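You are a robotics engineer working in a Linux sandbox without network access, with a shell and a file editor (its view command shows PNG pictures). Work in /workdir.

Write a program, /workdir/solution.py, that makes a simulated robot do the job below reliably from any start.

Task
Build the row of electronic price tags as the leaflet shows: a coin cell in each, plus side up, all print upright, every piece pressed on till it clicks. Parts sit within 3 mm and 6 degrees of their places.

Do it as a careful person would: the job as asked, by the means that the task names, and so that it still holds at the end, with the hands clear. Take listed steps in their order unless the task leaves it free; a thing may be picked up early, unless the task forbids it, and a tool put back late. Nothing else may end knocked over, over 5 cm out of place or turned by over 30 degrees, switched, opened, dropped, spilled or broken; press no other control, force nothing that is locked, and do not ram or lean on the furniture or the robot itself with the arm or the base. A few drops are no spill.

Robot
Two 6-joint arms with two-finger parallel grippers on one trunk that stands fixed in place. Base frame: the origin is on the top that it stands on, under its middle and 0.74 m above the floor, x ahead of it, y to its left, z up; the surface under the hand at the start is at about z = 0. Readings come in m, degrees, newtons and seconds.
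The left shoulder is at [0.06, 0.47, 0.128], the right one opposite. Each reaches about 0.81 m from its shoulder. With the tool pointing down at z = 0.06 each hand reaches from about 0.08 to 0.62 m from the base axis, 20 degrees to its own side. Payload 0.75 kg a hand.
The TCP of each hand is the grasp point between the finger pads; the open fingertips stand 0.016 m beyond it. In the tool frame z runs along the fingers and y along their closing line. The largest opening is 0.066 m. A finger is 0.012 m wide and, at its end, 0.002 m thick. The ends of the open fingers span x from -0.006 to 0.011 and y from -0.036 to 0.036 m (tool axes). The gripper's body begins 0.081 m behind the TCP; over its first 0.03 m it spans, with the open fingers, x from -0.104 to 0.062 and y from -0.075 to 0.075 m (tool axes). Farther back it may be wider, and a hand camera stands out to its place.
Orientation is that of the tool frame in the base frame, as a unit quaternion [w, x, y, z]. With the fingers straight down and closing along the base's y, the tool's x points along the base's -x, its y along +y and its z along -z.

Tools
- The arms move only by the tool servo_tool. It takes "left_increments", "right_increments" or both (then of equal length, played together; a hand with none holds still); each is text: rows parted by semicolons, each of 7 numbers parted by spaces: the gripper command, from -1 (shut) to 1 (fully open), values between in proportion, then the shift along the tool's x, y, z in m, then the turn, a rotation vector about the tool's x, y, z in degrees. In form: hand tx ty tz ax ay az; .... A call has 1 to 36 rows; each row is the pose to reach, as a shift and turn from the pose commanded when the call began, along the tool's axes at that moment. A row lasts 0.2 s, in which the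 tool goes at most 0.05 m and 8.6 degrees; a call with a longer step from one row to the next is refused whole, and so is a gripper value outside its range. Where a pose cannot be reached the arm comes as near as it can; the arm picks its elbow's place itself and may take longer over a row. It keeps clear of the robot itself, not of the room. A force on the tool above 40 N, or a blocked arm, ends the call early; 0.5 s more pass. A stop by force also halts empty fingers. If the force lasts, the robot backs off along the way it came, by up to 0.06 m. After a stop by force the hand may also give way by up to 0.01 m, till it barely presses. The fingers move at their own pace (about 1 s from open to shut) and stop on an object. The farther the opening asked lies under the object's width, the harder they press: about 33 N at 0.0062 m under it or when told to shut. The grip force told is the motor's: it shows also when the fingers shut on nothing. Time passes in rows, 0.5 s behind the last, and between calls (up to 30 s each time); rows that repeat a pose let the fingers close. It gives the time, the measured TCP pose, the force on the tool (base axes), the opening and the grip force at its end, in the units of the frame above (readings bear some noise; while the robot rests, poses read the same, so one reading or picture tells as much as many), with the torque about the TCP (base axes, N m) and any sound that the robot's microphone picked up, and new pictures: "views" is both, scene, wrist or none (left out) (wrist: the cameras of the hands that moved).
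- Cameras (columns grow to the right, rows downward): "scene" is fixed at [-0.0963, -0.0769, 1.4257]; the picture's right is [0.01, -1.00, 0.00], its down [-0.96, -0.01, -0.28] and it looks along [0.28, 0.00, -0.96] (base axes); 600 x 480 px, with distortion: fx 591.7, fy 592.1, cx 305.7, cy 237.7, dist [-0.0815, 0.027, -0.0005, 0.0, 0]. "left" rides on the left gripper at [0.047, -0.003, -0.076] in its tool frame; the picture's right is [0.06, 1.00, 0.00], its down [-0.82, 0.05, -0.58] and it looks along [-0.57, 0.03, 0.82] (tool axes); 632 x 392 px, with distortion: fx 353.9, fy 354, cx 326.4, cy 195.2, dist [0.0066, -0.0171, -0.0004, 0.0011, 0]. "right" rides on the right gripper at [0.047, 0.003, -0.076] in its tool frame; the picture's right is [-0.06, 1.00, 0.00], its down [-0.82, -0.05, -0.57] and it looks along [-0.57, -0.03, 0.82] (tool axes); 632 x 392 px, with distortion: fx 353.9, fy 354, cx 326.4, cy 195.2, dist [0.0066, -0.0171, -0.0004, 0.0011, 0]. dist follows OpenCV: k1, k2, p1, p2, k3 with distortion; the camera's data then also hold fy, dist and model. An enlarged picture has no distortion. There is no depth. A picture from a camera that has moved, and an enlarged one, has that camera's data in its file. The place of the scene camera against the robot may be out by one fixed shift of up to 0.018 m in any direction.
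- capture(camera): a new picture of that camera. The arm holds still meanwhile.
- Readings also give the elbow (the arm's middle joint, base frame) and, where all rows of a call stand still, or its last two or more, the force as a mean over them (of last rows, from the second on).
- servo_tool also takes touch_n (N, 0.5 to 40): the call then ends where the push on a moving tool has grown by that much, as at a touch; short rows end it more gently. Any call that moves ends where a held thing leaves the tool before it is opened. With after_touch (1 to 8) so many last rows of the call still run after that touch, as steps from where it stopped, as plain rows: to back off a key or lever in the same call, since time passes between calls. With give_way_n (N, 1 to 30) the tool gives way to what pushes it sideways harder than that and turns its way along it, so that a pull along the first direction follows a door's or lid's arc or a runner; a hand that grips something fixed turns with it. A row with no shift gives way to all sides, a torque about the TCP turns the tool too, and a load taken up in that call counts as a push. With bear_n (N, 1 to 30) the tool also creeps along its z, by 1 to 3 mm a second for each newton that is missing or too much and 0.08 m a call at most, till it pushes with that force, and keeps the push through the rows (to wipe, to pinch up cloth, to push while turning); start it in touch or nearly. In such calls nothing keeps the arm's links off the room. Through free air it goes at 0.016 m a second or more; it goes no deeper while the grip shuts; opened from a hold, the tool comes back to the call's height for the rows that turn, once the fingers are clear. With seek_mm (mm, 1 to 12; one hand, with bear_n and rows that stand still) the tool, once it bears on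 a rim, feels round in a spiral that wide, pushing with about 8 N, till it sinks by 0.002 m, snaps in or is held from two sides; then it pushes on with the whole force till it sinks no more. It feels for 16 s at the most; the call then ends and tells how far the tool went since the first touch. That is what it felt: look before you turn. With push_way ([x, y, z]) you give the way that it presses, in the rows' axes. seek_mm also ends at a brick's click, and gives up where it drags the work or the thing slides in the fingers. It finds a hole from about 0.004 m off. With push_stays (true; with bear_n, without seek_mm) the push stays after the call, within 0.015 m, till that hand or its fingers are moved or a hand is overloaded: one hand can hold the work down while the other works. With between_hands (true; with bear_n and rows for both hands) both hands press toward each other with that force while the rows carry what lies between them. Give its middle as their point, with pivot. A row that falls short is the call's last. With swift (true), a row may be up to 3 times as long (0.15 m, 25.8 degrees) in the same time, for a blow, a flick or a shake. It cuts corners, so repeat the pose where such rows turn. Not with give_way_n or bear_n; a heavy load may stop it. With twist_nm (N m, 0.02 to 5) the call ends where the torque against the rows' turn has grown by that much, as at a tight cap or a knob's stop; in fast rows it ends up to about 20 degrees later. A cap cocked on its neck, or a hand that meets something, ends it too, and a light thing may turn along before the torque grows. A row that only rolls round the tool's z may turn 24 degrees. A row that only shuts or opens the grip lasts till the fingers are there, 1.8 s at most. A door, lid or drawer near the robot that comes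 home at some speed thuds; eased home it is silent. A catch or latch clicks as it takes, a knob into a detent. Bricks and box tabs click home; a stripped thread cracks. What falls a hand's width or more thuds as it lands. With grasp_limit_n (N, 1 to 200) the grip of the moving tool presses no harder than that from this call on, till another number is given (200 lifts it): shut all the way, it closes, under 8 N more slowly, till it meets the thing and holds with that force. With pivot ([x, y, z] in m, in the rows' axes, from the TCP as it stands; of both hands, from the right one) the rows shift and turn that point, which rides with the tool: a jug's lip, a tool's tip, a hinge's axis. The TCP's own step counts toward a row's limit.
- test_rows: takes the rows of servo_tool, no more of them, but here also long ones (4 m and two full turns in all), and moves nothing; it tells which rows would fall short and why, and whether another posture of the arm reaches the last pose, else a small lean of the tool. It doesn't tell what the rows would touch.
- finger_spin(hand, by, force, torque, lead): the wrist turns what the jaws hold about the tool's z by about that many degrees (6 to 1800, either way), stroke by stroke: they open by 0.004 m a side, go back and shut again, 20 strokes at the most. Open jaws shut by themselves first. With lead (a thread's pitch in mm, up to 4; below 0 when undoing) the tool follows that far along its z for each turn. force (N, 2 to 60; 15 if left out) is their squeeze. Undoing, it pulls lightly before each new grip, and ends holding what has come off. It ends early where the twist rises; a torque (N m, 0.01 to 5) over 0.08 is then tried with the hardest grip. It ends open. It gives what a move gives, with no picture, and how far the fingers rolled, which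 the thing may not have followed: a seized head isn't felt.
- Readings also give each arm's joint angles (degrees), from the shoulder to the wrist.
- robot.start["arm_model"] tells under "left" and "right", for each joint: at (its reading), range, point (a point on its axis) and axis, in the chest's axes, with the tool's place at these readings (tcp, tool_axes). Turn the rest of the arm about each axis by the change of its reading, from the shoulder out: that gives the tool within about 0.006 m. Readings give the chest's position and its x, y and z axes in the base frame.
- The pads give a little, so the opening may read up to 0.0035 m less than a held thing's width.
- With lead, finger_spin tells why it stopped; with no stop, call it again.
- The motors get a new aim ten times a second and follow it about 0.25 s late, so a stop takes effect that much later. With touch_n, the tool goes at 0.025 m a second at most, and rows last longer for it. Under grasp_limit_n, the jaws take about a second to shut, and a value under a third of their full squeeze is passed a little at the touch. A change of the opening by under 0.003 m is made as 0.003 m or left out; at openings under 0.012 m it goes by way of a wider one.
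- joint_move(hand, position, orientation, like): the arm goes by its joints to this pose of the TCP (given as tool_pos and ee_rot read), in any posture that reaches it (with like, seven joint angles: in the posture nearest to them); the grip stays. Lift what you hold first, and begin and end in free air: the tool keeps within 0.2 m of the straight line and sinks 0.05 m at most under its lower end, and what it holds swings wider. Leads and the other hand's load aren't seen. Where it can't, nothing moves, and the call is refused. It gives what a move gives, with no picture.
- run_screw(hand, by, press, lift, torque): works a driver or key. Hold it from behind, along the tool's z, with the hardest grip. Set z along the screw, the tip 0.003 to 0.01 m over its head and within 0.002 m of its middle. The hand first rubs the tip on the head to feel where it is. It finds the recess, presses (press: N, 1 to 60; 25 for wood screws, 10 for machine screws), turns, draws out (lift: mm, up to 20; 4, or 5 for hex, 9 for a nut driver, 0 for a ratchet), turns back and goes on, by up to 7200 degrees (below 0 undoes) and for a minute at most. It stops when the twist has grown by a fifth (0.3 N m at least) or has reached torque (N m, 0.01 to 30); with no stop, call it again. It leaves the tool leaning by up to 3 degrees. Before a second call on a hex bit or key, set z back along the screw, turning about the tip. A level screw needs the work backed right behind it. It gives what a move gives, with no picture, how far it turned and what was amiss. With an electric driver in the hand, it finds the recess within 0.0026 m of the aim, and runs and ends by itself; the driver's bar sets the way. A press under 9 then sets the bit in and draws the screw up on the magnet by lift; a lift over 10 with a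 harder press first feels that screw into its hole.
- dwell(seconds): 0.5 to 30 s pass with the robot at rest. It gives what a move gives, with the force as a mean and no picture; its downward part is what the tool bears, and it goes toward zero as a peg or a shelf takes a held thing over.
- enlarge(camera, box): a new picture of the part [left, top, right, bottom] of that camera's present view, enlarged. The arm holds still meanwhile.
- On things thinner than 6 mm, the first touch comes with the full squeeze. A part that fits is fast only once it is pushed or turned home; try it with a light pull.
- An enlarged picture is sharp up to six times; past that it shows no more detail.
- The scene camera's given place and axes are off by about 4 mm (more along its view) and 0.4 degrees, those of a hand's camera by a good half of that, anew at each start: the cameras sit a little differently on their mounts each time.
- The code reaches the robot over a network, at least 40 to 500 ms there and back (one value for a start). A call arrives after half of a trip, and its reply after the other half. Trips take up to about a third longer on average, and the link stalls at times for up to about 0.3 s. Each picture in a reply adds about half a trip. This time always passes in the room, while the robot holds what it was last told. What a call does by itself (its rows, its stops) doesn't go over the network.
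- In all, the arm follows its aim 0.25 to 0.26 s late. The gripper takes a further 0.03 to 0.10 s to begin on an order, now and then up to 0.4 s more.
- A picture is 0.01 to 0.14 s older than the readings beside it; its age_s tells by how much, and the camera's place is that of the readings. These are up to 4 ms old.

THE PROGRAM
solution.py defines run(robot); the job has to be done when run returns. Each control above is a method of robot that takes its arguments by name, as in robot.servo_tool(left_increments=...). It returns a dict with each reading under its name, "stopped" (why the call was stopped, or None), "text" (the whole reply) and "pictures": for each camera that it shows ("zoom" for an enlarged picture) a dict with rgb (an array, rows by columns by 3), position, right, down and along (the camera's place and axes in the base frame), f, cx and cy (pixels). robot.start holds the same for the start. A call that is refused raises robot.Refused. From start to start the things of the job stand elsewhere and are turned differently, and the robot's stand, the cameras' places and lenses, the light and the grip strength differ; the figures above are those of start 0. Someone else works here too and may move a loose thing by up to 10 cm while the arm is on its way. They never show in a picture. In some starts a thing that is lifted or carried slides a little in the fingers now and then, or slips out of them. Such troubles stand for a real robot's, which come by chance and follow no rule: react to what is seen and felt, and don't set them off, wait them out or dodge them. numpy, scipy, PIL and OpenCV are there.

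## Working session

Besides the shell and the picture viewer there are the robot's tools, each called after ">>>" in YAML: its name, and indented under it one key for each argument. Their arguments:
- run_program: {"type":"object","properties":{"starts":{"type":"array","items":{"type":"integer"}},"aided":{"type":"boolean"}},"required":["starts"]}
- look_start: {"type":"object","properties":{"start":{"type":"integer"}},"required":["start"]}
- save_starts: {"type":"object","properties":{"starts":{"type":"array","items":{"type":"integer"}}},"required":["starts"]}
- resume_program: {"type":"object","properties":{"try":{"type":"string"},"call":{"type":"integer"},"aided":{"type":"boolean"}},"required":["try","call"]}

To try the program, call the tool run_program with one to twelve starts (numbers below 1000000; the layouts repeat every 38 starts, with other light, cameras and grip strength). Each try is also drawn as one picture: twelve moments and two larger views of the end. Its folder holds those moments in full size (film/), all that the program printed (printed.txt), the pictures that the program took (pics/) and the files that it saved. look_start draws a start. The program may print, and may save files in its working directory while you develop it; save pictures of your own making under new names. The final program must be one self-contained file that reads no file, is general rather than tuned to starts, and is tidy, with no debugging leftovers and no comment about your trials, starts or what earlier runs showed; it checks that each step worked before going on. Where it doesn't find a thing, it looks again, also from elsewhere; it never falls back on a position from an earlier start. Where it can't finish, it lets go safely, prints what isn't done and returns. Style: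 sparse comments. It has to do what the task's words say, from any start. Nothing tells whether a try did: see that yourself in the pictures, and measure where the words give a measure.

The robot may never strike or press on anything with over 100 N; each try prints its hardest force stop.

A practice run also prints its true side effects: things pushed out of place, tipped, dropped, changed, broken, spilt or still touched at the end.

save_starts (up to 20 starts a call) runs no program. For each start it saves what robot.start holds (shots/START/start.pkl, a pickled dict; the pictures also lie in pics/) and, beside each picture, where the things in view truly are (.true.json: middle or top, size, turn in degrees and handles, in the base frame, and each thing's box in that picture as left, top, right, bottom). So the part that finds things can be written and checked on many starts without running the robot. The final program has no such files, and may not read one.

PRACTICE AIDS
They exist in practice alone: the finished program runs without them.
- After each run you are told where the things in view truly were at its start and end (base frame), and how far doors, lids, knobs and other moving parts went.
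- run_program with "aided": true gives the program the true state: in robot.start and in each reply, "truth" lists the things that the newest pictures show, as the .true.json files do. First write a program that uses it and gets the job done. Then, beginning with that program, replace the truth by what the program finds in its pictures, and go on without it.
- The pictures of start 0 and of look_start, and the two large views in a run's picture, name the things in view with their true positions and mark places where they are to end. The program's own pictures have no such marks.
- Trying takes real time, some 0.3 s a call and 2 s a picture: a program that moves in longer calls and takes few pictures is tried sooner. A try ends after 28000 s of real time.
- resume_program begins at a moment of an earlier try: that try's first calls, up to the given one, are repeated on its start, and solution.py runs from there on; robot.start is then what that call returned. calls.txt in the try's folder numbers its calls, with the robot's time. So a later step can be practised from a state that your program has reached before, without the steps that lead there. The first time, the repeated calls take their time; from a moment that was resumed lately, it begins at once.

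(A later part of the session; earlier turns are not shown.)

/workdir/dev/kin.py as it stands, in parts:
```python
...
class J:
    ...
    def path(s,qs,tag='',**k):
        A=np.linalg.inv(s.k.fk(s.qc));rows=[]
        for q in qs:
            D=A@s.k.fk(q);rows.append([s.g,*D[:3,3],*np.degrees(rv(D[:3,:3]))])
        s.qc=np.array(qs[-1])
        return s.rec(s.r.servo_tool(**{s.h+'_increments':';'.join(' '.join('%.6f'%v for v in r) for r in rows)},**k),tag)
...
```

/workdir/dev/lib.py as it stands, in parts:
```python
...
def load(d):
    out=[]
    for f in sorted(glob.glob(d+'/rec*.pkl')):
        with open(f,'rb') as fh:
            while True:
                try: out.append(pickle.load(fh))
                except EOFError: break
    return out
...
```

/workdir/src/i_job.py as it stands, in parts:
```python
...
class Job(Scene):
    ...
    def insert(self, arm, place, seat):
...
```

>>> run_program:
  starts: [137,138,139,140,141,142,143,144,145,146,147,148]
  aided: true

```text
start 137: the program ran to its end; ended at 1073 s after 621 calls; force stops 0; side effects: none; picture: runs/039_start137/film.png
truly, at the start (base frame, m): tag rail middle [0.39, -0.05, 0.007], turned -90.0 degrees; coin cell middle [0.264, -0.046, 0.016], turned -93.0 degrees; coin cell middle [0.262, -0.096, 0.016], turned -93.0 degrees; coin cell middle [0.259, -0.146, 0.016], turned -93.0 degrees; coin cell middle [0.257, -0.196, 0.016], turned -93.0 degrees; end stop middle [0.273, 0.07, 0.008], turned 54.0 degrees; tag back middle [0.486, 0.344, 0.006], turned -79.0 degrees; noodle sauce tag front middle [0.482, -0.182, 0.005], turned -136.0 degrees; tag back middle [0.126, -0.004, 0.006], turned -135.0 degrees; pickled greens tag front middle [0.141, -0.32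, 0.005], turned -153.0 degrees; sale flag middle [0.264, -0.369, 0.008], turned -18.0 degrees; tag back middle [0.385, 0.233, 0.006], turned 17.0 degrees; stock powder tag front middle [0.356, -0.495, 0.005], turned 15.0 degrees; tag back middle [0.49, 0.064, 0.006], turned -112.0 degrees; table salt tag front middle [0.468, -0.47, 0.005], turned 163.0 degrees; end stop middle [0.324, -0.088, 0.01], turned -47.0 degrees
truly, at the end (base frame, m): tag rail middle [0.389, -0.053, 0.007], turned -90.0 degrees; end stop middle [0.388, 0.132, 0.015], turned -89.0 degrees; tag back middle [0.388, 0.082, 0.013], turned -90.0 degrees; noodle sauce tag front middle [0.388, 0.082, 0.021], turned -90.0 degrees; tag back middle [0.39, -0.11, 0.013], turned -89.0 degrees; pickled greens tag front middle [0.389, 0.004, 0.021], turned -89.0 degrees; sale flag middle [0.389, -0.053, 0.015], turned -90.0 degrees; tag back middle [0.389, 0.004, 0.013], turned -89.0 degrees; stock powder tag front middle [0.39, -0.11, 0.021], turned -90.0 degrees; tag back middle [0.39, -0.188, 0.013], turned -90.0 degrees; table salt tag front middle [0.39, -0.188, 0.021], turned -90.0 degrees; end stop middle [0.39, -0.238, 0.015], turned 90.0 degrees; cell stand middle [0.261, -0.121, 0.007], turned -93.0 degrees; price tag chart middle [0.636, -0.274, 0.133], turned -90.0 degrees

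start 138: the program ran to its end; ended at 1079 s after 555 calls; force stops 0; side effects: none; picture: runs/039_start138/film.png
truly, at the start (base frame, m): tag rail middle [0.37, 0.056, 0.007], turned -82.0 degrees; coin cell middle [0.22, 0.067, 0.016], turned -92.0 degrees; coin cell middle [0.219, 0.017, 0.016], turned -92.0 degrees; coin cell middle [0.217, -0.033, 0.016], turned -92.0 degrees; coin cell middle [0.216, -0.083, 0.016], turned -92.0 degrees; end stop middle [0.278, 0.266, 0.01], turned 86.0 degrees; tag back middle [0.173, 0.193, 0.006], turned 165.0 degrees; noodle sauce tag front middle [0.317, -0.124, 0.006], turned -141.0 degrees; tag back middle [0.111, 0.279, 0.006], turned -67.0 degrees; pickled greens tag front middle [0.17, -0.254, 0.005], turned -148.0 degrees; sale flag middle [0.231, -0.367, 0.008], turned -49.0 degrees; tag back middle [0.359, 0.303, 0.007], turned 36.0 degrees; stock powder tag front middle [0.27, -0.496, 0.005], turned 0.0 degrees; table salt tag front middle [0.306, -0.307, 0.005], turned 87.0 degrees; end stop middle [0.101, 0.003, 0.008], turned 0.0 degrees; rubber mat middle [0.37, 0.056, 0.002], turned -82.0 degrees
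truly, at the end (base frame, m): tag rail middle [0.367, 0.056, 0.007], turned -83.0 degrees; end stop middle [0.343, 0.24, 0.015], turned -82.0 degrees; noodle sauce tag front middle [0.35, 0.19, 0.021], turned -83.0 degrees; tag back middle [0.385, -0.078, 0.013], turned -82.0 degrees; pickled greens tag front middle [0.36, 0.113, 0.021], turned -83.0 degrees; tag back middle [0.35, 0.19, 0.013], turned -83.0 degrees; stock powder tag front middle [0.375, 0.0, 0.021], turned -82.0 degrees; tag back middle [0.375, 0.0, 0.013], turned -83.0 degrees; table salt tag front middle [0.385, -0.078, 0.021], turned -82.0 degrees; end stop middle [0.391, -0.127, 0.015], turned 98.0 degrees; price tag chart middle [0.583, -0.24, 0.133], turned -93.0 degrees; price tag leaflet middle [0.586, 0.237, 0.133], turned -89.0 degrees

start 139: the program ran to its end; ended at 953 s after 548 calls; force stops 0; side effects: none; picture: runs/039_start139/film.png
truly, at the start (base frame, m): tag rail middle [0.361, 0.134, 0.007], turned -96.0 degrees; coin cell middle [0.249, 0.071, 0.016], turned -98.0 degrees; coin cell middle [0.242, 0.022, 0.016], turned -98.0 degrees; coin cell middle [0.235, -0.028, 0.016], turned -98.0 degrees; coin cell middle [0.228, -0.077, 0.016], turned -98.0 degrees; end stop middle [0.475, -0.028, 0.008], turned 121.0 degrees; tag back middle [0.279, 0.416, 0.006], turned -153.0 degrees; noodle sauce tag front middle [0.269, -0.362, 0.005], turned 109.0 degrees; tag back middle [0.252, 0.34, 0.006], turned -171.0 degrees; pickled greens tag front middle [0.085, -0.193, 0.005], turned 6.0 degrees; sale flag middle [0.48, -0.125, 0.008], turned 158.0 degrees; tag back middle [0.47, 0.305, 0.006], turned -52.0 degrees; stock powder tag front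 middle [0.409, -0.342, 0.005], turned 1.0 degrees; tag back middle [0.227, 0.223, 0.006], turned -40.0 degrees; table salt tag front middle [0.41, -0.197, 0.008], turned -114.0 degrees; end stop middle [0.456, -0.293, 0.008], turned -95.0 degrees
truly, at the end (base frame, m): tag rail middle [0.362, 0.136, 0.007], turned -95.0 degrees; end stop middle [0.377, 0.32, 0.015], turned 84.0 degrees; tag back middle [0.366, 0.193, 0.013], turned -95.0 degrees; noodle sauce tag front middle [0.373, 0.271, 0.021], turned -95.0 degrees; pickled greens tag front middle [0.366, 0.193, 0.021], turned -95.0 degrees; sale flag middle [0.362, 0.136, 0.015], turned -95.0 degrees; stock powder tag front middle [0.357, 0.079, 0.021], turned -95.0 degrees; tag back middle [0.373, 0.271, 0.013], turned -95.0 degrees; table salt tag front middle [0.351, 0.002, 0.021], turned -95.0 degrees; end stop middle [0.347, -0.048, 0.015], turned 85.0 degrees; price tag chart middle [0.647, -0.257, 0.133], turned -94.0 degrees

start 140: the program ran to its end; ended at 1086 s after 603 calls; force stops 0; side effects: none; picture: runs/039_start140/film.png
truly, at the start (base frame, m): tag rail middle [0.333, 0.018, 0.007], turned -92.0 degrees; coin cell middle [0.235, 0.034, 0.016], turned -93.0 degrees; coin cell middle [0.232, -0.016, 0.016], turned -93.0 degrees; coin cell middle [0.229, -0.066, 0.016], turned -93.0 degrees; coin cell middle [0.227, -0.116, 0.016], turned -93.0 degrees; end stop middle [0.424, 0.439, 0.008], turned 156.0 degrees; tag back middle [0.223, 0.404, 0.006], turned -83.0 degrees; noodle sauce tag front middle [0.128, 0.022, 0.005], turned 23.0 degrees; tag back middle [0.216, 0.305, 0.006], turned 75.0 degrees; pickled greens tag front middle [0.141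, -0.175, 0.005], turned 130.0 degrees; sale flag middle [0.429, 0.003, 0.008], turned -115.0 degrees; tag back middle [0.195, 0.122, 0.006], turned -4.0 degrees; stock powder tag front middle [0.408, -0.451, 0.005], turned 109.0 degrees; tag back middle [0.327, 0.394, 0.006], turned -64.0 degrees; table salt tag front middle [0.423, -0.32, 0.005], turned -30.0 degrees; end stop middle [0.102, -0.292, 0.008], turned 109.0 degrees
truly, at the end (base frame, m): tag rail middle [0.323, 0.01, 0.007], turned -91.0 degrees; end stop middle [0.325, 0.195, 0.015], turned -92.0 degrees; tag back middle [0.321, -0.125, 0.013], turned -90.0 degrees; noodle sauce tag front middle [0.324, 0.145, 0.021], turned -91.0 degrees; tag back middle [0.323, 0.067, 0.013], turned -91.0 degrees; pickled greens tag front middle [0.323, 0.067, 0.021], turned -90.0 degrees; sale flag middle [0.323, 0.01, 0.015], turned -89.0 degrees; tag back middle [0.322, -0.047, 0.013], turned -91.0 degrees; stock powder tag front middle [0.322, -0.047, 0.021], turned -91.0 degrees; tag back middle [0.324, 0.145, 0.013], turned -91.0 degrees; table salt tag front middle [0.321, -0.125, 0.021], turned -91.0 degrees; end stop middle [0.32, -0.175, 0.015], turned -89.0 degrees; price tag leaflet middle [0.577, 0.263, 0.133], turned -92.0 degrees; price tag chart middle [0.596, -0.235, 0.133], turned -86.0 degrees; header card middle [0.305, 0.845, 0.046], turned 0.0 degrees

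start 141: the program ran to its end; ended at 1056 s after 612 calls; force stops 0; side effects: none; picture: runs/039_start141/film.png
truly, at the start (base frame, m): tag rail middle [0.415, -0.026, 0.007], turned -102.0 degrees; coin cell middle [0.27, 0.025, 0.016], turned -90.0 degrees; coin cell middle [0.27, -0.025, 0.016], turned -90.0 degrees; coin cell middle [0.27, -0.075, 0.016], turned -90.0 degrees; coin cell middle [0.27, -0.125, 0.016], turned -90.0 degrees; tag back middle [0.246, 0.142, 0.006], turned 37.0 degrees; noodle sauce tag front middle [0.332, -0.357, 0.005], turned -4.0 degrees; tag back middle [0.189, 0.035, 0.006], turned 26.0 degrees; pickled greens tag front middle [0.238, -0.395, 0.005], turned 32.0 degrees; sale flag middle [0.407, -0.443, 0.008], turned -59.0 degrees; stock powder tag front middle [0.215, -0.208, 0.005], turned 119.0 degrees; tag back middle [0.29, 0.255, 0.006], turned 173.0 degrees; table salt tag front middle [0.473, -0.367, 0.005], turned -142.0 degrees; end stop middle [0.328, -0.167, 0.01], turned -107.0 degrees; rubber mat middle [0.415, -0.026, 0.002], turned -102.0 degrees; cell stand middle [0.27, -0.05, 0.007], turned -90.0 degrees
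truly, at the end (base frame, m): tag rail middle [0.416, -0.023, 0.007], turned -102.0 degrees; end stop middle [0.454, 0.158, 0.015], turned -102.0 degrees; tag back middle [0.444, 0.109, 0.013], turned -102.0 degrees; noodle sauce tag front middle [0.444, 0.109, 0.021], turned -102.0 degrees; tag back middle [0.388, -0.155, 0.013], turned -102.0 degrees; pickled greens tag front middle [0.428, 0.033, 0.021], turned -102.0 degrees; sale flag middle [0.416, -0.023, 0.015], turned -102.0 degrees; tag back middle [0.404, -0.078, 0.013], turned -102.0 degrees; stock powder tag front middle [0.404, -0.078, 0.021], turned -102.0 degrees; tag back middle [0.428, 0.033, 0.013], turned -102.0 degrees; table salt tag front middle [0.388, -0.155, 0.021], turned -101.0 degrees; end stop middle [0.377, -0.203, 0.015], turned -102.0 degrees; price tag chart middle [0.64, -0.297, 0.133], turned -86.0 degrees
Setback: the part slipped

start 142: the program ran to its end; ended at 1153 s after 535 calls; force stops 0; side effects: none; picture: runs/039_start142/film.png
truly, at the start (base frame, m): tag rail middle [0.39, -0.05, 0.007], turned -90.0 degrees; coin cell middle [0.273, 0.051, 0.016], turned -91.0 degrees; coin cell middle [0.272, 0.001, 0.016], turned -91.0 degrees; coin cell middle [0.271, -0.049, 0.016], turned -91.0 degrees; coin cell middle [0.269, -0.099, 0.016], turned -91.0 degrees; end stop middle [0.397, 0.212, 0.008], turned -137.0 degrees; tag back middle [0.25, 0.383, 0.006], turned -18.0 degrees; noodle sauce tag front middle [0.474, -0.25, 0.005], turned 79.0 degrees; tag back middle [0.141, -0.011, 0.006], turned -77.0 degrees; pickled greens tag front middle [0.218, -0.225, 0.005], turned -78.0 degrees; sale flag middle [0.3, -0.283, 0.008],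 turned 51.0 degrees; tag back middle [0.332, 0.287, 0.006], turned 173.0 degrees; stock powder tag front middle [0.377, -0.401, 0.005], turned -173.0 degrees; tag back middle [0.177, 0.137, 0.006], turned 119.0 degrees; table salt tag front middle [0.116, -0.274, 0.005], turned -116.0 degrees; end stop middle [0.451, 0.056, 0.01], turned -16.0 degrees
truly, at the end (base frame, m): tag rail middle [0.386, -0.054, 0.007], turned -90.0 degrees; end stop middle [0.385, 0.131, 0.015], turned -90.0 degrees; tag back middle [0.386, 0.003, 0.013], turned -90.0 degrees; noodle sauce tag front middle [0.385, 0.081, 0.021], turned -90.0 degrees; tag back middle [0.386, -0.111, 0.013], turned -90.0 degrees; pickled greens tag front middle [0.386, 0.003, 0.021], turned -89.0 degrees; sale flag middle [0.386, -0.054, 0.015], turned -90.0 degrees; tag back middle [0.385, 0.081, 0.013], turned -90.0 degrees; stock powder tag front middle [0.386, -0.111, 0.021], turned -90.0 degrees; tag back middle [0.386, -0.189, 0.013], turned -90.0 degrees; table salt tag front middle [0.386, -0.189, 0.021], turned -90.0 degrees; end stop middle [0.386, -0.239, 0.015], turned 91.0 degrees; price tag chart middle [0.623, -0.28, 0.133], turned -93.0 degrees; price tag leaflet middle [0.576, 0.199, 0.133], turned -90.0 degrees
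Setback: a part wasn't where it had been seen

start 143: the program ran to its end; ended at 1189 s after 509 calls; force stops 0; side effects: none; picture: runs/039_start143/film.png
truly, at the start (base frame, m): tag rail middle [0.39, -0.05, 0.007], turned -90.0 degrees; coin cell middle [0.285, 0.03, 0.016], turned -122.0 degrees; coin cell middle [0.258, -0.012, 0.016], turned -122.0 degrees; coin cell middle [0.232, -0.054, 0.016], turned -122.0 degrees; coin cell middle [0.206, -0.097, 0.016], turned -122.0 degrees; end stop middle [0.189, 0.147, 0.008], turned 136.0 degrees; tag back middle [0.084, 0.133, 0.006], turned -65.0 degrees; noodle sauce tag front middle [0.38, -0.338, 0.005], turned 146.0 degrees; pickled greens tag front middle [0.479, -0.07, 0.005], turned 82.0 degrees; sale flag middle [0.357, -0.451, 0.008], turned 49.0 degrees; tag back middle [0.309, 0.235, 0.006], turned -105.0 degrees; stock powder tag front middle [0.472, -0.433, 0.005], turned 64.0 degrees; tag back middle [0.467, 0.261, 0.006], turned 113.0 degrees; table salt tag front middle [0.291, -0.232, 0.005], turned 85.0 degrees; end stop middle [0.214, -0.261, 0.008], turned -46.0 degrees; rubber mat middle [0.39, -0.05, 0.002], turned -90.0 degrees
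truly, at the end (base frame, m): tag rail middle [0.39, -0.054, 0.007], turned -90.0 degrees; end stop middle [0.388, 0.131, 0.015], turned -90.0 degrees; tag back middle [0.389, 0.081, 0.013], turned -90.0 degrees; noodle sauce tag front middle [0.389, 0.081, 0.021], turned -90.0 degrees; tag back middle [0.389, 0.003, 0.013], turned -90.0 degrees; pickled greens tag front middle [0.389, 0.003, 0.021], turned -89.0 degrees; sale flag middle [0.39, -0.054, 0.015], turned -89.0 degrees; tag back middle [0.39, -0.111, 0.013], turned -90.0 degrees; stock powder tag front middle [0.39, -0.111, 0.021], turned -90.0 degrees; tag back middle [0.391, -0.189, 0.013], turned -90.0 degrees; table salt tag front middle [0.391, -0.189, 0.021], turned -89.0 degrees; end stop middle [0.391, -0.239, 0.015], turned 90.0 degrees; price tag chart middle [0.64, -0.27, 0.133], turned -84.0 degrees
Setback: a part wasn't where it had been seen

start 144: the program ran to its end; ended at 1113 s after 571 calls; force stops 0; side effects: none; picture: runs/039_start144/film.png
truly, at the start (base frame, m): tag rail middle [0.39, -0.05, 0.007], turned -90.0 degrees; coin cell middle [0.251, 0.015, 0.016], turned -85.0 degrees; coin cell middle [0.255, -0.035, 0.016], turned -85.0 degrees; coin cell middle [0.259, -0.085, 0.016], turned -85.0 degrees; coin cell middle [0.263, -0.135, 0.016], turned -85.0 degrees; end stop middle [0.172, 0.074, 0.008], turned -141.0 degrees; tag back middle [0.392, 0.404, 0.006], turned -150.0 degrees; pickled greens tag front middle [0.361, -0.456, 0.005], turned -93.0 degrees; sale flag middle [0.454, -0.371, 0.008], turned 110.0 degrees; tag back middle [0.486, 0.309, 0.006], turned 22.0 degrees; stock powder tag front middle [0.362, -0.315,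 0.005], turned -175.0 degrees; tag back middle [0.491, 0.16, 0.006], turned 167.0 degrees; table salt tag front middle [0.237, -0.49, 0.005], turned -12.0 degrees; end stop middle [0.312, 0.014, 0.008], turned 174.0 degrees; rubber mat middle [0.39, -0.05, 0.002], turned -90.0 degrees; cell stand middle [0.257, -0.06, 0.007], turned -85.0 degrees
truly, at the end (base frame, m): tag rail middle [0.392, -0.054, 0.007], turned -91.0 degrees; end stop middle [0.39, -0.239, 0.015], turned 89.0 degrees; tag back middle [0.393, 0.081, 0.013], turned -91.0 degrees; noodle sauce tag front middle [0.393, 0.081, 0.021], turned -90.0 degrees; tag back middle [0.392, 0.003, 0.013], turned -91.0 degrees; pickled greens tag front middle [0.392, 0.003, 0.021], turned -90.0 degrees; sale flag middle [0.392, -0.054, 0.015], turned -91.0 degrees; tag back middle [0.391, -0.111, 0.013], turned -90.0 degrees; stock powder tag front middle [0.391, -0.111, 0.021], turned -91.0 degrees; tag back middle [0.391, -0.189, 0.013], turned -90.0 degrees; table salt tag front middle [0.391, -0.189, 0.021], turned -90.0 degrees; end stop middle [0.394, 0.131, 0.015], turned 90.0 degrees
Setback: a part wasn't where it had been seen

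start 145: the program ran to its end; ended at 1190 s after 624 calls; force stops 0; side effects: none; picture: runs/039_start145/film.png
truly, at the start (base frame, m): tag rail middle [0.348, -0.083, 0.007], turned 92.0 degrees; coin cell middle [0.273, 0.027, 0.016], turned -90.0 degrees; coin cell middle [0.273, -0.023, 0.016], turned -90.0 degrees; coin cell middle [0.273, -0.073, 0.016], turned -90.0 degrees; coin cell middle [0.273, -0.123, 0.016], turned -90.0 degrees; end stop middle [0.216, -0.038, 0.008], turned 103.0 degrees; tag back middle [0.298, 0.466, 0.006], turned -52.0 degrees; noodle sauce tag front middle [0.183, -0.109, 0.005], turned 30.0 degrees; tag back middle [0.119, 0.146, 0.006], turned 6.0 degrees; pickled greens tag front middle [0.234, -0.217, 0.005], turned 170.0 degrees; sale flag middle [0.539, -0.074, 0.008], turned -165.0 degrees; tag back middle [0.4, 0.277, 0.006], turned 4.0 degrees; stock powder tag front middle [0.24, -0.362, 0.005], turned 72.0 degrees; tag back middle [0.295, 0.363, 0.006], turned -59.0 degrees; table salt tag front middle [0.389, -0.419, 0.005], turned -141.0 degrees; end stop middle [0.167, -0.372, 0.008], turned 135.0 degrees
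truly, at the end (base frame, m): tag rail middle [0.346, -0.088, 0.007], turned 92.0 degrees; end stop middle [0.352, -0.273, 0.015], turned -89.0 degrees; tag back middle [0.348, -0.145, 0.013], turned -87.0 degrees; noodle sauce tag front middle [0.341, 0.047, 0.021], turned -88.0 degrees; tag back middle [0.341, 0.047, 0.013], turned -88.0 degrees; pickled greens tag front middle [0.344, -0.031, 0.021], turned -88.0 degrees; sale flag middle [0.346, -0.088, 0.015], turned -86.0 degrees; tag back middle [0.344, -0.031, 0.013], turned -88.0 degrees; stock powder tag front middle [0.348, -0.145, 0.021], turned -87.0 degrees; tag back middle [0.35, -0.223, 0.013], turned -88.0 degrees; table salt tag front middle [0.35, -0.223, 0.021], turned -88.0 degrees; end stop middle [0.339, 0.097, 0.015], turned -87.0 degrees; price tag chart middle [0.592, -0.342, 0.133], turned -84.0 degrees
Setback: a part wasn't where it had been seen
Setback: a part wasn't where it had been seen
Setback: a part wasn't where it had been seen
Setback: a part wasn't where it had been seen

start 146: the program ran to its end; ended at 1270 s after 653 calls; force stops 0; side effects: none; picture: runs/039_start146/film.png
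truly, at the start (base frame, m): tag rail middle [0.322, 0.085, 0.007], turned -91.0 degrees; coin cell middle [0.208, 0.07, 0.016], turned -91.0 degrees; coin cell middle [0.207, 0.02, 0.016], turned -91.0 degrees; coin cell middle [0.206, -0.03, 0.016], turned -91.0 degrees; coin cell middle [0.205, -0.08, 0.016], turned -91.0 degrees; end stop middle [0.407, 0.135, 0.01], turned 58.0 degrees; tag back middle [0.101, 0.047, 0.006], turned -62.0 degrees; noodle sauce tag front middle [0.432, -0.198, 0.005], turned 57.0 degrees; tag back middle [0.414, 0.414, 0.006], turned 75.0 degrees; pickled greens tag front middle [0.116, -0.306, 0.005], turned -45.0 degrees; sale flag middle [0.446, -0.071, 0.008], turned 120.0 degrees; tag back middle [0.318, 0.474, 0.006], turned 107.0 degrees; stock powder tag front middle [0.314, -0.299, 0.005], turned -71.0 degrees; tag back middle [0.398, 0.298, 0.006], turned -92.0 degrees; table salt tag front middle [0.327, -0.404, 0.005], turned -51.0 degrees; end stop middle [0.128, -0.089, 0.008], turned 6.0 degrees
truly, at the end (base frame, m): tag rail middle [0.317, 0.08, 0.007], turned -88.0 degrees; end stop middle [0.31, 0.264, 0.015], turned -88.0 degrees; noodle sauce tag front middle [0.312, 0.214, 0.021], turned -87.0 degrees; tag back middle [0.315, 0.136, 0.013], turned -87.0 degrees; pickled greens tag front middle [0.315, 0.136, 0.021], turned -87.0 degrees; sale flag middle [0.317, 0.08, 0.015], turned -87.0 degrees; stock powder tag front middle [0.319, 0.023, 0.021], turned -87.0 degrees; tag back middle [0.312, 0.214, 0.013], turned -87.0 degrees; price tag leaflet middle [0.58, 0.285, 0.133], turned -95.0 degrees; price tag chart middle [0.603, -0.261, 0.133], turned -86.0 degrees
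Setback: a stop part didn't go home

start 147: the program ran to its end; ended at 989 s after 572 calls; force stops 0; side effects: none; picture: runs/039_start147/film.png
truly, at the start (base frame, m): tag rail middle [0.384, -0.046, 0.007], turned -91.0 degrees; coin cell middle [0.259, -0.001, 0.016], turned -80.0 degrees; coin cell middle [0.267, -0.05, 0.016], turned -80.0 degrees; coin cell middle [0.276, -0.099, 0.016], turned -80.0 degrees; coin cell middle [0.285, -0.148, 0.016], turned -80.0 degrees; end stop middle [0.231, 0.259, 0.008], turned 8.0 degrees; tag back middle [0.113, 0.281, 0.006], turned -128.0 degrees; noodle sauce tag front middle [0.469, -0.056, 0.006], turned 161.0 degrees; tag back middle [0.166, 0.055, 0.006], turned -54.0 degrees; pickled greens tag front middle [0.173, -0.177, 0.005], turned -91.0 degrees; sale flag middle [0.435, -0.37, 0.008], turned -151.0 degrees; tag back middle [0.42, 0.373, 0.006], turned -152.0 degrees; stock powder tag front middle [0.317, -0.445, 0.005], turned -54.0 degrees; tag back middle [0.456, 0.04, 0.007], turned 63.0 degrees; table salt tag front middle [0.279, -0.551, 0.005], turned 13.0 degrees; end stop middle [0.495, -0.171, 0.008], turned 87.0 degrees
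truly, at the end (base frame, m): tag rail middle [0.386, -0.054, 0.007], turned -89.0 degrees; end stop middle [0.384, 0.131, 0.015], turned -89.0 degrees; tag back middle [0.385, 0.003, 0.013], turned -90.0 degrees; noodle sauce tag front middle [0.384, 0.081, 0.021], turned -89.0 degrees; tag back middle [0.387, -0.111, 0.013], turned -89.0 degrees; pickled greens tag front middle [0.385, 0.003, 0.021], turned -89.0 degrees; sale flag middle [0.386, -0.054, 0.015], turned -89.0 degrees; tag back middle [0.384, 0.081, 0.013], turned -90.0 degrees; stock powder tag front middle [0.387, -0.111, 0.021], turned -90.0 degrees; tag back middle [0.387, -0.189, 0.013], turned -90.0 degrees; table salt tag front middle [0.387, -0.189, 0.021], turned -89.0 degrees; end stop middle [0.388, -0.239, 0.015], turned -90.0 degrees; price tag chart middle [0.651, -0.292, 0.133], turned -89.0 degrees; sesame paste price ticket middle [0.282, 0.855, 0.028], turned -90.0 degrees
Setback: the part slipped
Setback: a part wasn't where it had been seen

start 148: the program ran to its end; ended at 994 s after 553 calls; force stops 0; side effects: none; picture: runs/039_start148/film.png
truly, at the start (base frame, m): tag rail middle [0.435, 0.087, 0.004], turned -91.0 degrees; coin cell middle [0.232, 0.084, 0.016], turned -91.0 degrees; coin cell middle [0.232, 0.034, 0.016], turned -91.0 degrees; coin cell middle [0.231, -0.016, 0.016], turned -91.0 degrees; coin cell middle [0.23, -0.066, 0.016], turned -91.0 degrees; end stop middle [0.141, 0.09, 0.008], turned 87.0 degrees; tag back middle [0.367, 0.4, 0.006], turned 95.0 degrees; noodle sauce tag front middle [0.033, -0.216, 0.005], turned -107.0 degrees; tag back middle [0.262, 0.417, 0.006], turned 65.0 degrees; pickled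 greens tag front middle [0.121, -0.06, 0.005], turned -171.0 degrees; tag back middle [0.261, 0.279, 0.006], turned -17.0 degrees; stock powder tag front middle [0.313, -0.198, 0.008], turned 127.0 degrees; tag back middle [0.212, 0.194, 0.006], turned 125.0 degrees; table salt tag front middle [0.291, -0.346, 0.005], turned -110.0 degrees; end stop middle [0.433, -0.352, 0.008], turned -114.0 degrees; rubber mat middle [0.333, -0.028, 0.002], turned -92.0 degrees
truly, at the end (base frame, m): tag rail middle [0.438, 0.09, 0.004], turned -90.0 degrees; end stop middle [0.439, 0.275, 0.012], turned 89.0 degrees; tag back middle [0.438, 0.033, 0.01], turned -91.0 degrees; noodle sauce tag front middle [0.439, 0.225, 0.018], turned -90.0 degrees; tag back middle [0.439, 0.225, 0.01], turned -90.0 degrees; pickled greens tag front middle [0.438, 0.147, 0.018], turned -91.0 degrees; sale flag middle [0.438, 0.09, 0.012], turned -90.0 degrees; tag back middle [0.438, 0.147, 0.01], turned -91.0 degrees; stock powder tag front middle [0.438, 0.033, 0.018], turned -91.0 degrees; tag back middle [0.437, -0.045, 0.01], turned -91.0 degrees; table salt tag front middle [0.437, -0.045, 0.018], turned -91.0 degrees; end stop middle [0.437, -0.095, 0.012], turned 89.0 degrees; price tag leaflet middle [0.595, 0.254, 0.133], turned -86.0 degrees; price tag chart middle [0.58, -0.218, 0.133], turned -88.0 degrees
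```

```bash
cd /workdir; python3 dev/sm.py 39 | sed -E 's/[0-9]+:(ba|or|gr|re|bl|fl|st|ce) [0-9]\/[0-9]\/1 ?//g; s/[0-9]+:ce [0-9]\/[0-9]\/0 ?//g' | cut -c1-260; for s in 138 139 146; do echo $s; grep -h "PUT" runs/039_start$s/log.txt | awk '{$1=$2=$3=$4="";printf "%s |",$0}' | sed 's/true//g;s/  */ /g'; echo; done
```

```text
039_start137 619 calls: 101:ba 4/1/2 130:ba 3/1/2 R (0.0 0.0 0 y 0 t 0) (1.0 0.0 0 y 1 t 0) (0.0 0.0 0 y -2 t 0) R (1.0 0.0 0 y 0 t 0) 421:re 4/1/2 447:bl 3/1/2 R 492:gr 3/1/3 R 536:or 3/1/2 562:fl 3/1/3 587:st 3/1/3 617:st 4/1/3
039_start138 553 calls: 85:ba 3/1/2 115:ba 3/1/3 R 175:ba 4/1/3 (0.2 -0.1 0 y 0 t 0) (0.4 0.6 0 y 0 t 0) (-0.5 -0.5 0 y 0 t 0) (0.5 0.7 0 y 2 t 0) 328:bl 3/1/2 354:re 3/1/3 R R R 502:fl 4/1/2 526:st 3/1/2 
039_start139 546 calls: 61:ba 3/1/2 90:ba 3/1/2 120:ba 3/1/3 145:ba 3/1/2 (0.4 0.2 0 y -1 t 0) (0.2 -0.1 0 y 0 t 0) (-0.5 -0.3 0 y 0 t 0) (-0.3 -0.0 0 y 0 t 0) 318:re 3/1/3 R 372:or 4/1/2 R 419:gr 3/1/3 R 499:st 3/1/2 544:st 5/2/8
039_start140 603 calls: 66:ba 4/1/4 136:ba 6/1/2 R 186:ba 3/1/3 (1.0 1.3 0 y 1 t 0) (1.0 0.6 0 y 0 t 0) (-0.0 0.4 0 y -1 t 0) R (-1.0 0.8 0 y -5 t 0) 378:or 3/1/3 404:re 3/1/2 429:bl 3/1/2 481:fl 4/1/3 509:st 3/1/3 3
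039_start141 610 calls: 
  50 !! row 5 (right hand): the held thing left the tool; the com 
  50 M the part slipped 
  53 LOSE back [0.235 0.012 0.043] 89:ba 5/1/2 122:ba 4/1/2 154:ba 4/1/2 R 217:ba 5/2/2 (0.6 0.7 0 y -10 t 0) (-0.1 0.3 0 y 0 t 0) (-0.1 -0.6 0 y 1 t 0) R (-0.4 -0.4 0 y 0 t 0) 432:re 3/1/3 460:bl 4/1/2 488:gr 4/1/2 R 557:fl 3/1/2 608:st 3/1/2
039_start142 533 calls: 68:ba 5/1/3 99:ba 3/1/3 128:ba 3/1/2 (1.0 0.0 0 y 1 t 0) (0.0 1.0 0 y 1 t 0) (-0.0 0.0 0 y 0 t 0) (0.0 0.0 0 y 1 t 0) 316:re 3/1/2 347:gr 3/1/2 R 
  420 LOSE flag [ 0.299 -0.283 0. ] 
  433 M notthere 455:fl 3/1/2 482:st 3/1/3 R 531:st 4/1/2
039_start143 507 calls: 
  37 LOSE back [0.309 0.234 0.002] 
  41 M notthere 71:ba 4/1/3 100:ba 3/1/2 R 156:ba 4/1/3 R (0.0 2.0 0 y 0 t 0) (0.0 1.0 0 y 0 t 0) (0.0 0.0 0 y -1 t 0) (-0.0 -1.0 0 y -2 t 0) R 434:gr 3/1/2 505:st 3/1/2
039_start144 569 calls: 
  37 LOSE back [0.395 0.403 0.002] 
  41 M notthere 99:ba 4/1/3 R R 207:ba 3/1/3 (0.0 0.0 0 y 0 t 0) (0.0 0.0 0 y -1 t 0) (0.0 0.0 0 y -1 t 0) R (1.0 0.0 0 y 0 t 0) 407:gr 3/1/2 433:bl 3/1/3 R 481:or 3/1/3 541:st 6/1/3 567:st 3/1/2
039_start145 622 calls: R 140:ba 3/1/3 R 190:ba 3/1/3 (0.0 0.4 0 y 0 t 0) (0.1 0.7 0 y 1 t 0) (-0.0 0.4 0 y 1 t 0) (0.9 0.1 0 y -1 t 0) 376:re 3/1/3 402:bl 3/1/3 427:or 3/1/2 
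  432 LOSE flag [ 0.533 -0.075 0.001] 
  436 M notthere 
  442 LOSE flag [ 0.486 -0.06 0. ] 
  446 LOSE flag [ 0.528 -0.072 0.001] 
  450 M notthere 
  456 LOSE flag [ 0.48 -0.058 0.001] 
  463 LOSE flag [ 0.525 -0.071 0.001] 
  467 M notthere 
  473 LOSE flag [ 0.479 -0.057 0.001] 
  480 LOSE flag [ 0.525 -0.07 0.001] 
  487 M notthere 
  493 LOSE flag [ 0.478 -0.058 -0.001] 
  501 LOSE flag [ 0.47 -0.056 -0. ] 
  511 LOSE flag [ 0.459 -0.055 0.001] 
  522 LOSE flag [ 0.454 -0.053 0. ] 551:fl 3/1/3 R 
039_start146 651 calls: 58:ba 3/1/3 87:ba 3/1/2 122:ba 5/1/2 165:ba 5/2/3 (0.0 0.1 0 y -4 t 0) (0.0 -0.2 0 y 0 t 0) (-0.0 -0.6 0 y 1 t 0) (-1.0 -1.2 0 y -1 t 0) 345:re 3/1/2 R 427:gr 3/1/3 R 484:or 5/1/4 527:fl 7/1/2 552:st 3/1/3 
  618 M a stop part didn't go home 
039_start147 570 calls: 
  66 !! row 5 (right hand): the held thing left the tool; the com 
  66 M the part slipped 97:ba 3/1/2 122:ba 3/1/2 168:ba 8/2/2 R 223:ba 3/1/2 (-0.0 0.2 0 y 0 t 0) (-0.0 0.6 0 y -1 t 0) (0.0 -0.1 0 y 1 t 0) (0.0 0.2 0 y 0 t 0) 375:bl 3/2/4 401:re 3/1/3 426:gr 3/1/2 460:or 5/1/3 490:fl 5/1/2 519:st 4/1/3 
  525 LOSE stop [ 0.492 -0.171 0. ] 
  526 M notthere R 
039_start148 551 calls: 62:ba 3/1/3 91:ba 3/1/2 R R 170:ba 3/1/2 (1.0 0.0 0 y 0 t 0) (0.0 0.0 0 y -2 t 0) (0.0 0.0 0 y -1 t 0) (0.0 -1.0 0 y 0 t 0) 315:gr 4/1/2 345:bl 3/1/2 R R R 480:fl 3/1/2 507:st 3/1/4 R R 
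138
 back 0.7 -0.3 0 yaw 0 tilt 0 | back 0.4 -0.1 0 yaw 0 tilt 0 | back 0.6 -0.0 0 yaw 0 tilt 0 | back 0.3 0.2 0 yaw 0 tilt 0 | cell 0.2 -0.1 0 yaw 0 tilt 0 | cell 0.4 0.6 0 yaw 0 tilt 0 | cell -0.5 -0.5 0 yaw 0 tilt 0 | cell 0.5 0.7 0 yaw 2 tilt 0 | black 0.2 -0.8 0 yaw 0 tilt 0 | red 0.6 -0.0 0 yaw 0 tilt 0 | orange 0.7 -0.3 0 yaw 0 tilt 0 | green -0.6 0.0 0 yaw 0 tilt 0 | flag 0.0 0.0 0 yaw -1 tilt 0 | stop 0.4 1.7 0 yaw 0 tilt 0 | stop 0.4 -1.5 0 yaw 1 tilt 0 |
139
 back 0.3 -0.1 0 yaw 0 tilt 0 | back -0.3 0.0 0 yaw 0 tilt 0 | back 0.2 -0.0 0 yaw -1 tilt 0 | back 0.6 -1.2 0 yaw -1 tilt 0 | cell 0.4 0.2 0 yaw -1 tilt 0 | cell 0.2 -0.1 0 yaw 0 tilt 0 | cell -0.5 -0.3 0 yaw 0 tilt 0 | cell -0.3 -0.0 0 yaw 0 tilt 0 | black 0.4 0.8 0 yaw 0 tilt 0 | red 0.1 1.0 0 yaw 0 tilt 0 | orange -0.4 -0.8 0 yaw 0 tilt 0 | green -0.2 0.0 0 yaw 0 tilt 0 | flag 0.0 0.0 0 yaw 0 tilt 0 | stop -0.3 0.1 0 yaw 0 tilt 0 | stop -0.4 1.1 0 yaw -1 tilt 0 |
146
 back -0.0 0.6 0 yaw 0 tilt 0 | back -0.0 1.0 0 yaw 0 tilt 0 | back 0.0 -0.0 0 yaw 1 tilt 0 | back -0.0 1.4 0 yaw 1 tilt 0 | cell 0.0 0.1 0 yaw -4 tilt 0 | cell 0.0 -0.2 0 yaw 0 tilt 0 | cell -0.0 -0.6 0 yaw 1 tilt 0 | cell -1.0 -1.2 0 yaw -1 tilt 0 | red -0.0 1.0 0 yaw 1 tilt 0 | black 0.0 0.4 0 yaw 1 tilt 0 | green -0.0 0.0 0 yaw 1 tilt 0 | orange 0.0 1.0 0 yaw 0 tilt 0 | flag 0.0 0.0 0 yaw 1 tilt 0 | stop 0.0 0.0 0 yaw 0 tilt 0 | stop 0.9 -0.6 0 yaw 0 tilt 0 |
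```

```bash
cd /workdir; awk '$1>=427 && $1<=530' runs/039_start145/log.txt | grep -vE "see (rail|red|black|orange|green)" | awk '{$2="";$3="";print}' | sed 's/  */ /g' | cut -c1-130 | head -70; cat dev/pw.py | head -20
```

```text
427 SEATED orange
429 PUT orange true -0.1 -0.3 0 yaw 0 tilt 0
429 PLAN flag [ 0.533 -0.075 0.001] 0.0 right -6.07
429 DRAG -1.62 right 35 [-0.048 0.013 -0. ]
432 LOSE flag [ 0.533 -0.075 0.001]
436 try flag [ 0.53 -0.074 -0.002] 0 0.86 0.89 137 1
436 found flag [ 0.532 -0.073 0.001] 1.75 inf True
436 MISHAP a part wasn't where it had been seen
436 PLAN flag [ 0.532 -0.073 0.002] 0.0 right -5.86
436 DRAG -1.85 right 35 [-0.048 0.013 -0. ]
438 see flag 1.0 110 [-2.1 0.1 -2.8 -3.6 -1.6 0.8] 3
442 LOSE flag [ 0.486 -0.06 0. ]
443 try flag [ 0.524 -0.071 -0.002] 0 0.94 0.89 94 1
443 found flag [ 0.528 -0.072 -0. ] 1.82 inf True
443 PLAN flag [ 0.528 -0.072 0.001] 0.0 right -5.55
443 DRAG -1.93 right 35 [-0.048 0.014 0. ]
446 LOSE flag [ 0.528 -0.072 0.001]
450 try flag [ 0.523 -0.073 -0.002] 0 0.83 0.89 158 2
450 found flag [ 0.526 -0.072 0.002] 1.72 inf True
450 MISHAP a part wasn't where it had been seen
450 PLAN flag [ 0.527 -0.072 0.002] 0.0 right -5.87
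450 DRAG -1.95 right 20 [-0.048 0.014 -0. ]
452 see flag 0.83 110 [-2.5 -0.9 -2.3 -8.5 0.6 1.1] 5
456 LOSE flag [ 0.48 -0.058 0.001]
461 try flag [ 0.525 -0.073 -0.002] 0 0.99 0.88 110 2
461 found flag [ 0.525 -0.071 -0.001] 1.87 inf True
461 PLAN flag [ 0.525 -0.071 0.001] 0.0 right -6.37
461 DRAG -2.22 right 50 [-0.048 0.013 0. ]
463 LOSE flag [ 0.525 -0.071 0.001]
467 try flag [ 0.519 -0.074 -0.002] 0 0.82 0.89 148 2
467 found flag [ 0.524 -0.072 0.002] 1.72 inf True
467 MISHAP a part wasn't where it had been seen
467 PLAN flag [ 0.524 -0.072 0.002] 0.0 right -6.46
467 DRAG -2.1 right 35 [-0.048 0.014 -0. ]
469 see flag 0.99 132 [-3. -0.1 -4.3 -4.4 3.7 1.2] 12
473 LOSE flag [ 0.479 -0.057 0.001]
474 try flag [ 0.519 -0.062 -0.002] 0 0.8 0.83 103 7
478 try flag [ 0.525 -0.07 -0.002] 0 1.0 0.87 132 2
478 found flag [ 0.525 -0.07 -0. ] 1.87 inf True
478 PLAN flag [ 0.525 -0.07 0.001] 0.0 right -6.94
478 DRAG -2.58 right 35 [-0.048 0.013 0. ]
480 LOSE flag [ 0.525 -0.07 0.001]
484 try flag [ 0.527 -0.069 -0.002] 0 0.79 0.89 160 3
484 try flag [ 0.525 -0.07 -0.002] 0 0.78 0.89 136 2
487 try flag [ 0.529 -0.071 -0.002] 0 1.0 0.89 102 0
487 found flag [ 0.525 -0.072 -0. ] 1.89 inf True
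487 MISHAP a part wasn't where it had been seen
487 PLAN flag [ 0.524 -0.072 0.002] 0.0 right -7.61
487 DRAG -2.82 right 35 [-0.048 0.013 -0. ]
489 see flag 1.0 132 [-2.3 -1.5 -2.8 -2.5 2.8 0.1] 4
493 LOSE flag [ 0.478 -0.058 -0.001]
494 try flag [ 0.512 -0.071 -0.002] 0 0.92 0.89 111 3
494 found flag [ 0.518 -0.071 -0. ] 1.81 inf True
494 PLAN flag [ 0.518 -0.071 0.001] 0.0 right -5.43
494 DRAG -1.44 right 35 [-0.048 0.014 -0. ]
497 see flag 0.97 68 [ 2. -2. 0.4 -8.6 9.3 6.4] 4
501 LOSE flag [ 0.47 -0.056 -0. ]
505 try flag [ 0.509 -0.068 -0.002] 0 1.0 0.87 110 2
505 found flag [ 0.507 -0.068 -0. ] 1.87 inf True
505 PLAN flag [ 0.507 -0.067 0.001] 0.0 right -3.42
505 DRAG -0.95 right 20 [-0.048 0.013 0. ]
507 see flag 0.99 110 [-0.7 -0.8 -0.9 -4.1 0.4 -0.3] 1
511 LOSE flag [ 0.459 -0.055 0.001]
516 try flag [ 0.505 -0.068 -0.002] 0 1.0 0.88 132 1
516 found flag [ 0.503 -0.066 0. ] 1.88 inf True
516 PLAN flag [ 0.503 -0.066 0.001] 0.0 right -2.48
516 DRAG -1.28 right 35 [-0.048 0.013 0. ]
518 see flag 0.92 83 [-0.1 0. -1.3 2.1 -1.8 -1. ] 2
522 LOSE flag [ 0.454 -0.053 0. ]
527 try flag [ 0.493 -0.069 -0.002] 0 0.75 0.65 101 7
"""whole views: pw.py DIR:n ... (r = raw)"""
from lib import *
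ims=[];C={}
for a in sys.argv[1:]:
    d,n=a.split(':');raw=n.endswith('r');n=int(n.rstrip('r'))
    if d not in C:C[d]={s['n']:s for s in steps('/workdir/runs/'+d)}
    S=C[d]
    while 'state' not in S[n]:n+=1
    im=draw(S[n],not raw);cv2.putText(im,d,(65,im.shape[0]-8),0,.6,(255,255,255),2);ims.append(im)
mont(ims,3,'/workdir/dev/m.png',0.8)
```

```bash
cd /workdir/dev; python3 pw.py 039_start145:432 039_start145:438 039_start145:443 039_start145:452 039_start145:469 039_start145:474 && python3 - <<'EOF'
import cv2
im=cv2.imread('/workdir/dev/m.png');cv2.imwrite('/workdir/dev/m.png',cv2.resize(im,None,fx=.8,fy=.8,interpolation=cv2.INTER_AREA))
EOF
python3 - <<'EOF'
import sys;sys.path.insert(0,'/workdir/dev')
import pickle,glob,numpy as np
n=0
for f in sorted(glob.glob('/workdir/runs/039_start145/rec*.pkl')):
    F=open(f,'rb')
    while True:
        try:name,k,r=pickle.load(F)
        except EOFError:break
        if name in('state','start'):continue
        n+=1
        if n in (*range(438,444),*range(469,475),*range(507,512),*range(518,523)):
            t=[x for x in r.get('truth',[]) if x['name']=='sale flag']
            print(n,name,r.get('right_tool_pos'),r.get('right_force'),r.get('right_finger_gap'),t and t[0]['centre'])
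EOF
```

```text
438 capture None None None [0.539, -0.074, 0.008]
439 servo_tool [0.5241, -0.0715, 0.0439] [-1.5, -2.5, -3.2] 0.0 [0.539, -0.074, 0.008]
440 servo_tool [0.5263, -0.0707, 0.0302] [-6.3, -7.4, -0.6] 0.0 [0.541, -0.074, 0.008]
441 servo_tool [0.4775, -0.0582, 0.0254] [-3.0, -4.2, -1.5] 0.0 [0.533, -0.073, 0.008]
442 servo_tool [0.4785, -0.0569, 0.056] [1.3, 2.7, -0.9] 0.0 [0.533, -0.073, 0.008]
443 capture None None None [0.533, -0.073, 0.008]
469 capture None None None [0.53, -0.073, 0.008]
470 servo_tool [0.51, -0.0717, 0.0477] [0.6, -0.2, -0.1] 0.0 [0.53, -0.073, 0.008]
471 servo_tool [0.5123, -0.07, 0.0293] [-0.5, 0.0, 1.0] 0.0 [0.533, -0.072, 0.008]
472 servo_tool [0.4624, -0.0575, 0.0234] [-2.9, -3.4, -0.9] 0.0 [0.53, -0.072, 0.008]
473 servo_tool [0.4632, -0.0559, 0.0542] [5.3, 8.6, -0.5] 0.0 [0.53, -0.072, 0.008]
474 capture None None None [0.53, -0.072, 0.008]
507 capture None None None [0.512, -0.069, 0.008]
508 servo_tool [0.497, -0.0682, 0.053] [4.6, 5.3, 0.7] 0.0 [0.512, -0.069, 0.008]
509 servo_tool [0.4967, -0.0686, 0.0329] [-7.3, -6.2, -0.8] 0.0 [0.512, -0.07, 0.008]
510 servo_tool [0.449, -0.0568, 0.0287] [0.9, 1.3, -0.2] 0.0 [0.507, -0.068, 0.008]
511 servo_tool [0.4498, -0.0562, 0.059] [5.3, 6.0, -0.4] 0.0 [0.507, -0.068, 0.008]
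518 capture None None None [0.507, -0.068, 0.008]
519 servo_tool [0.4932, -0.0682, 0.0512] [-0.4, -0.9, -1.1] 0.0 [0.507, -0.068, 0.008]
520 servo_tool [0.4951, -0.0663, 0.0339] [2.9, 3.2, 1.6] 0.0 [0.508, -0.066, 0.008]
521 servo_tool [0.4447, -0.0537, 0.028] [2.0, 3.2, -1.8] 0.0 [0.495, -0.064, 0.008]
522 servo_tool [0.445, -0.0536, 0.0574] [-0.8, -1.1, -1.3] 0.0 [0.495, -0.064, 0.008]
```

View /workdir/dev/m.png

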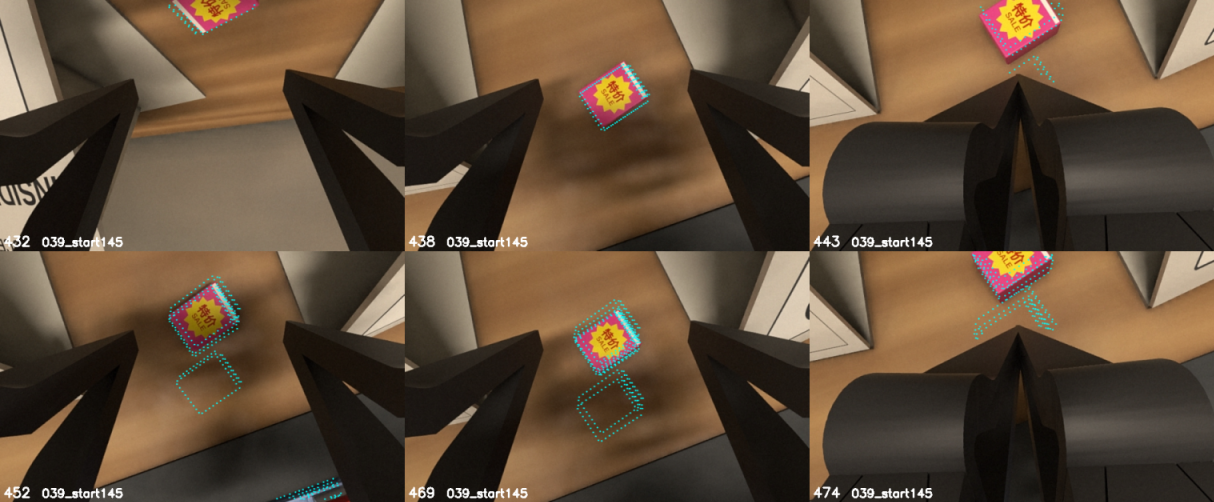

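```bash
cd /workdir; grep -c DRAG runs/0*/log.txt | grep -v ":0"; for f in $(grep -l DRAG runs/0*/log.txt | grep -v 039_start145); do echo $f; grep -B1 -A12 DRAG $f | grep -E "PLAN|DRAG|MISHAP" | awk '{$2="";$3="";print}' | sed 's/  */ /g' | cut -c1-80 | head -8; done
```

```text
runs/023_start10/log.txt:1
runs/023_start31/log.txt:2
runs/027_start11/log.txt:1
runs/028_start2/log.txt:1
runs/029_start25/log.txt:1
runs/030_start29/log.txt:1
runs/031_start48/log.txt:1
runs/033_start116/log.txt:1
runs/033_start118/log.txt:9
runs/033_start124/log.txt:1
runs/039_start145/log.txt:11
runs/023_start10/log.txt
126 PLAN back [0.19 0.45 0. ] 0.135 right -9.0
126 DRAG -2.83 left 20 [ 0.049 0.006 -0. ]
137 PLAN back [0.237 0.454 0.002] 0.135 left -3.52
runs/023_start31/log.txt
530 PLAN flag [ 0.533 -0.075 -0.001] 0.0 right -5.75
530 DRAG -1.61 right 35 [-0.048 0.013 -0. ]
536 MISHAP a part wasn't where it had been seen
536 PLAN flag [ 0.536 -0.074 -0.002] 0.0 right -5.59
536 DRAG -2.22 right 35 [-0.048 0.013 -0. ]
546 PLAN flag [ 0.495 -0.064 -0.002] 0.0 right -2.0
runs/027_start11/log.txt
499 PLAN black [ 0.181 -0.372 0.001] 0.135 right -6.3
499 DRAG -1.42 right 20 [0.043 0.026 0. ]
510 PLAN black [ 0.217 -0.349 0.003] 0.135 right -0.83
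runs/028_start2/log.txt
149 PLAN back [0.481 0.335 0.001] 0.135 right -9.0
149 DRAG -1.04 left 20 [-0.05 -0.001 -0. ]
162 PLAN back [0.441 0.334 0.003] 0.135 left -9.1
runs/029_start25/log.txt
289 PLAN back [ 0.285 0.005 -0.001] 0.135 left -3.53
289 DRAG -1.2 left 0 [-0.011 -0.049 -0. ]
300 PLAN back [ 0.28 -0.028 0.002] 0.135 right -2.22
runs/030_start29/log.txt
473 PLAN green [ 0.48 -0.072 0.001] -0.057 right -3.03
473 DRAG -1.4 right 20 [-0.05 0.006 -0. ]
486 PLAN green [ 0.459 -0.07 0.003] -0.057 right -1.66
runs/031_start48/log.txt
124 PLAN back [0.192 0.448 0.001] 0.135 right -9.0
124 DRAG -3.79 left 20 [0.05 0.006 0. ]
136 PLAN back [ 0.239 0.453 -0. ] 0.135 left -3.19
runs/033_start116/log.txt
144 PLAN back [0.482 0.335 0.002] 0.135 right -9.0
144 DRAG -1.04 left 20 [-0.05 -0.001 0. ]
153 PLAN back [0.447 0.336 0.002] 0.135 left -9.0
runs/033_start118/log.txt
61 PLAN back [0.425 0.183 0.001] 0.135 right -9.0
61 DRAG -9.23 left 50 [-0.047 -0.016 -0. ]
64 MISHAP a part lies otherwise than it seemed
64 PLAN back [0.416 0.316 0.001] 0.135 right -9.0
64 DRAG -10.05 left 35 [-0.05 0.004 0. ]
66 MISHAP a part lies otherwise than it seemed
66 PLAN back [ 0.417 0.316 -0. ] 0.135 right -9.0
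66 DRAG -10.05 left 35 [-0.05 0.003 0. ]
runs/033_start124/log.txt
132 PLAN back [0.191 0.448 0.001] 0.135 right -9.0
132 DRAG -3.82 left 35 [0.05 0.007 0. ]
144 PLAN back [0.237 0.452 0. ] 0.135 left -3.32
```

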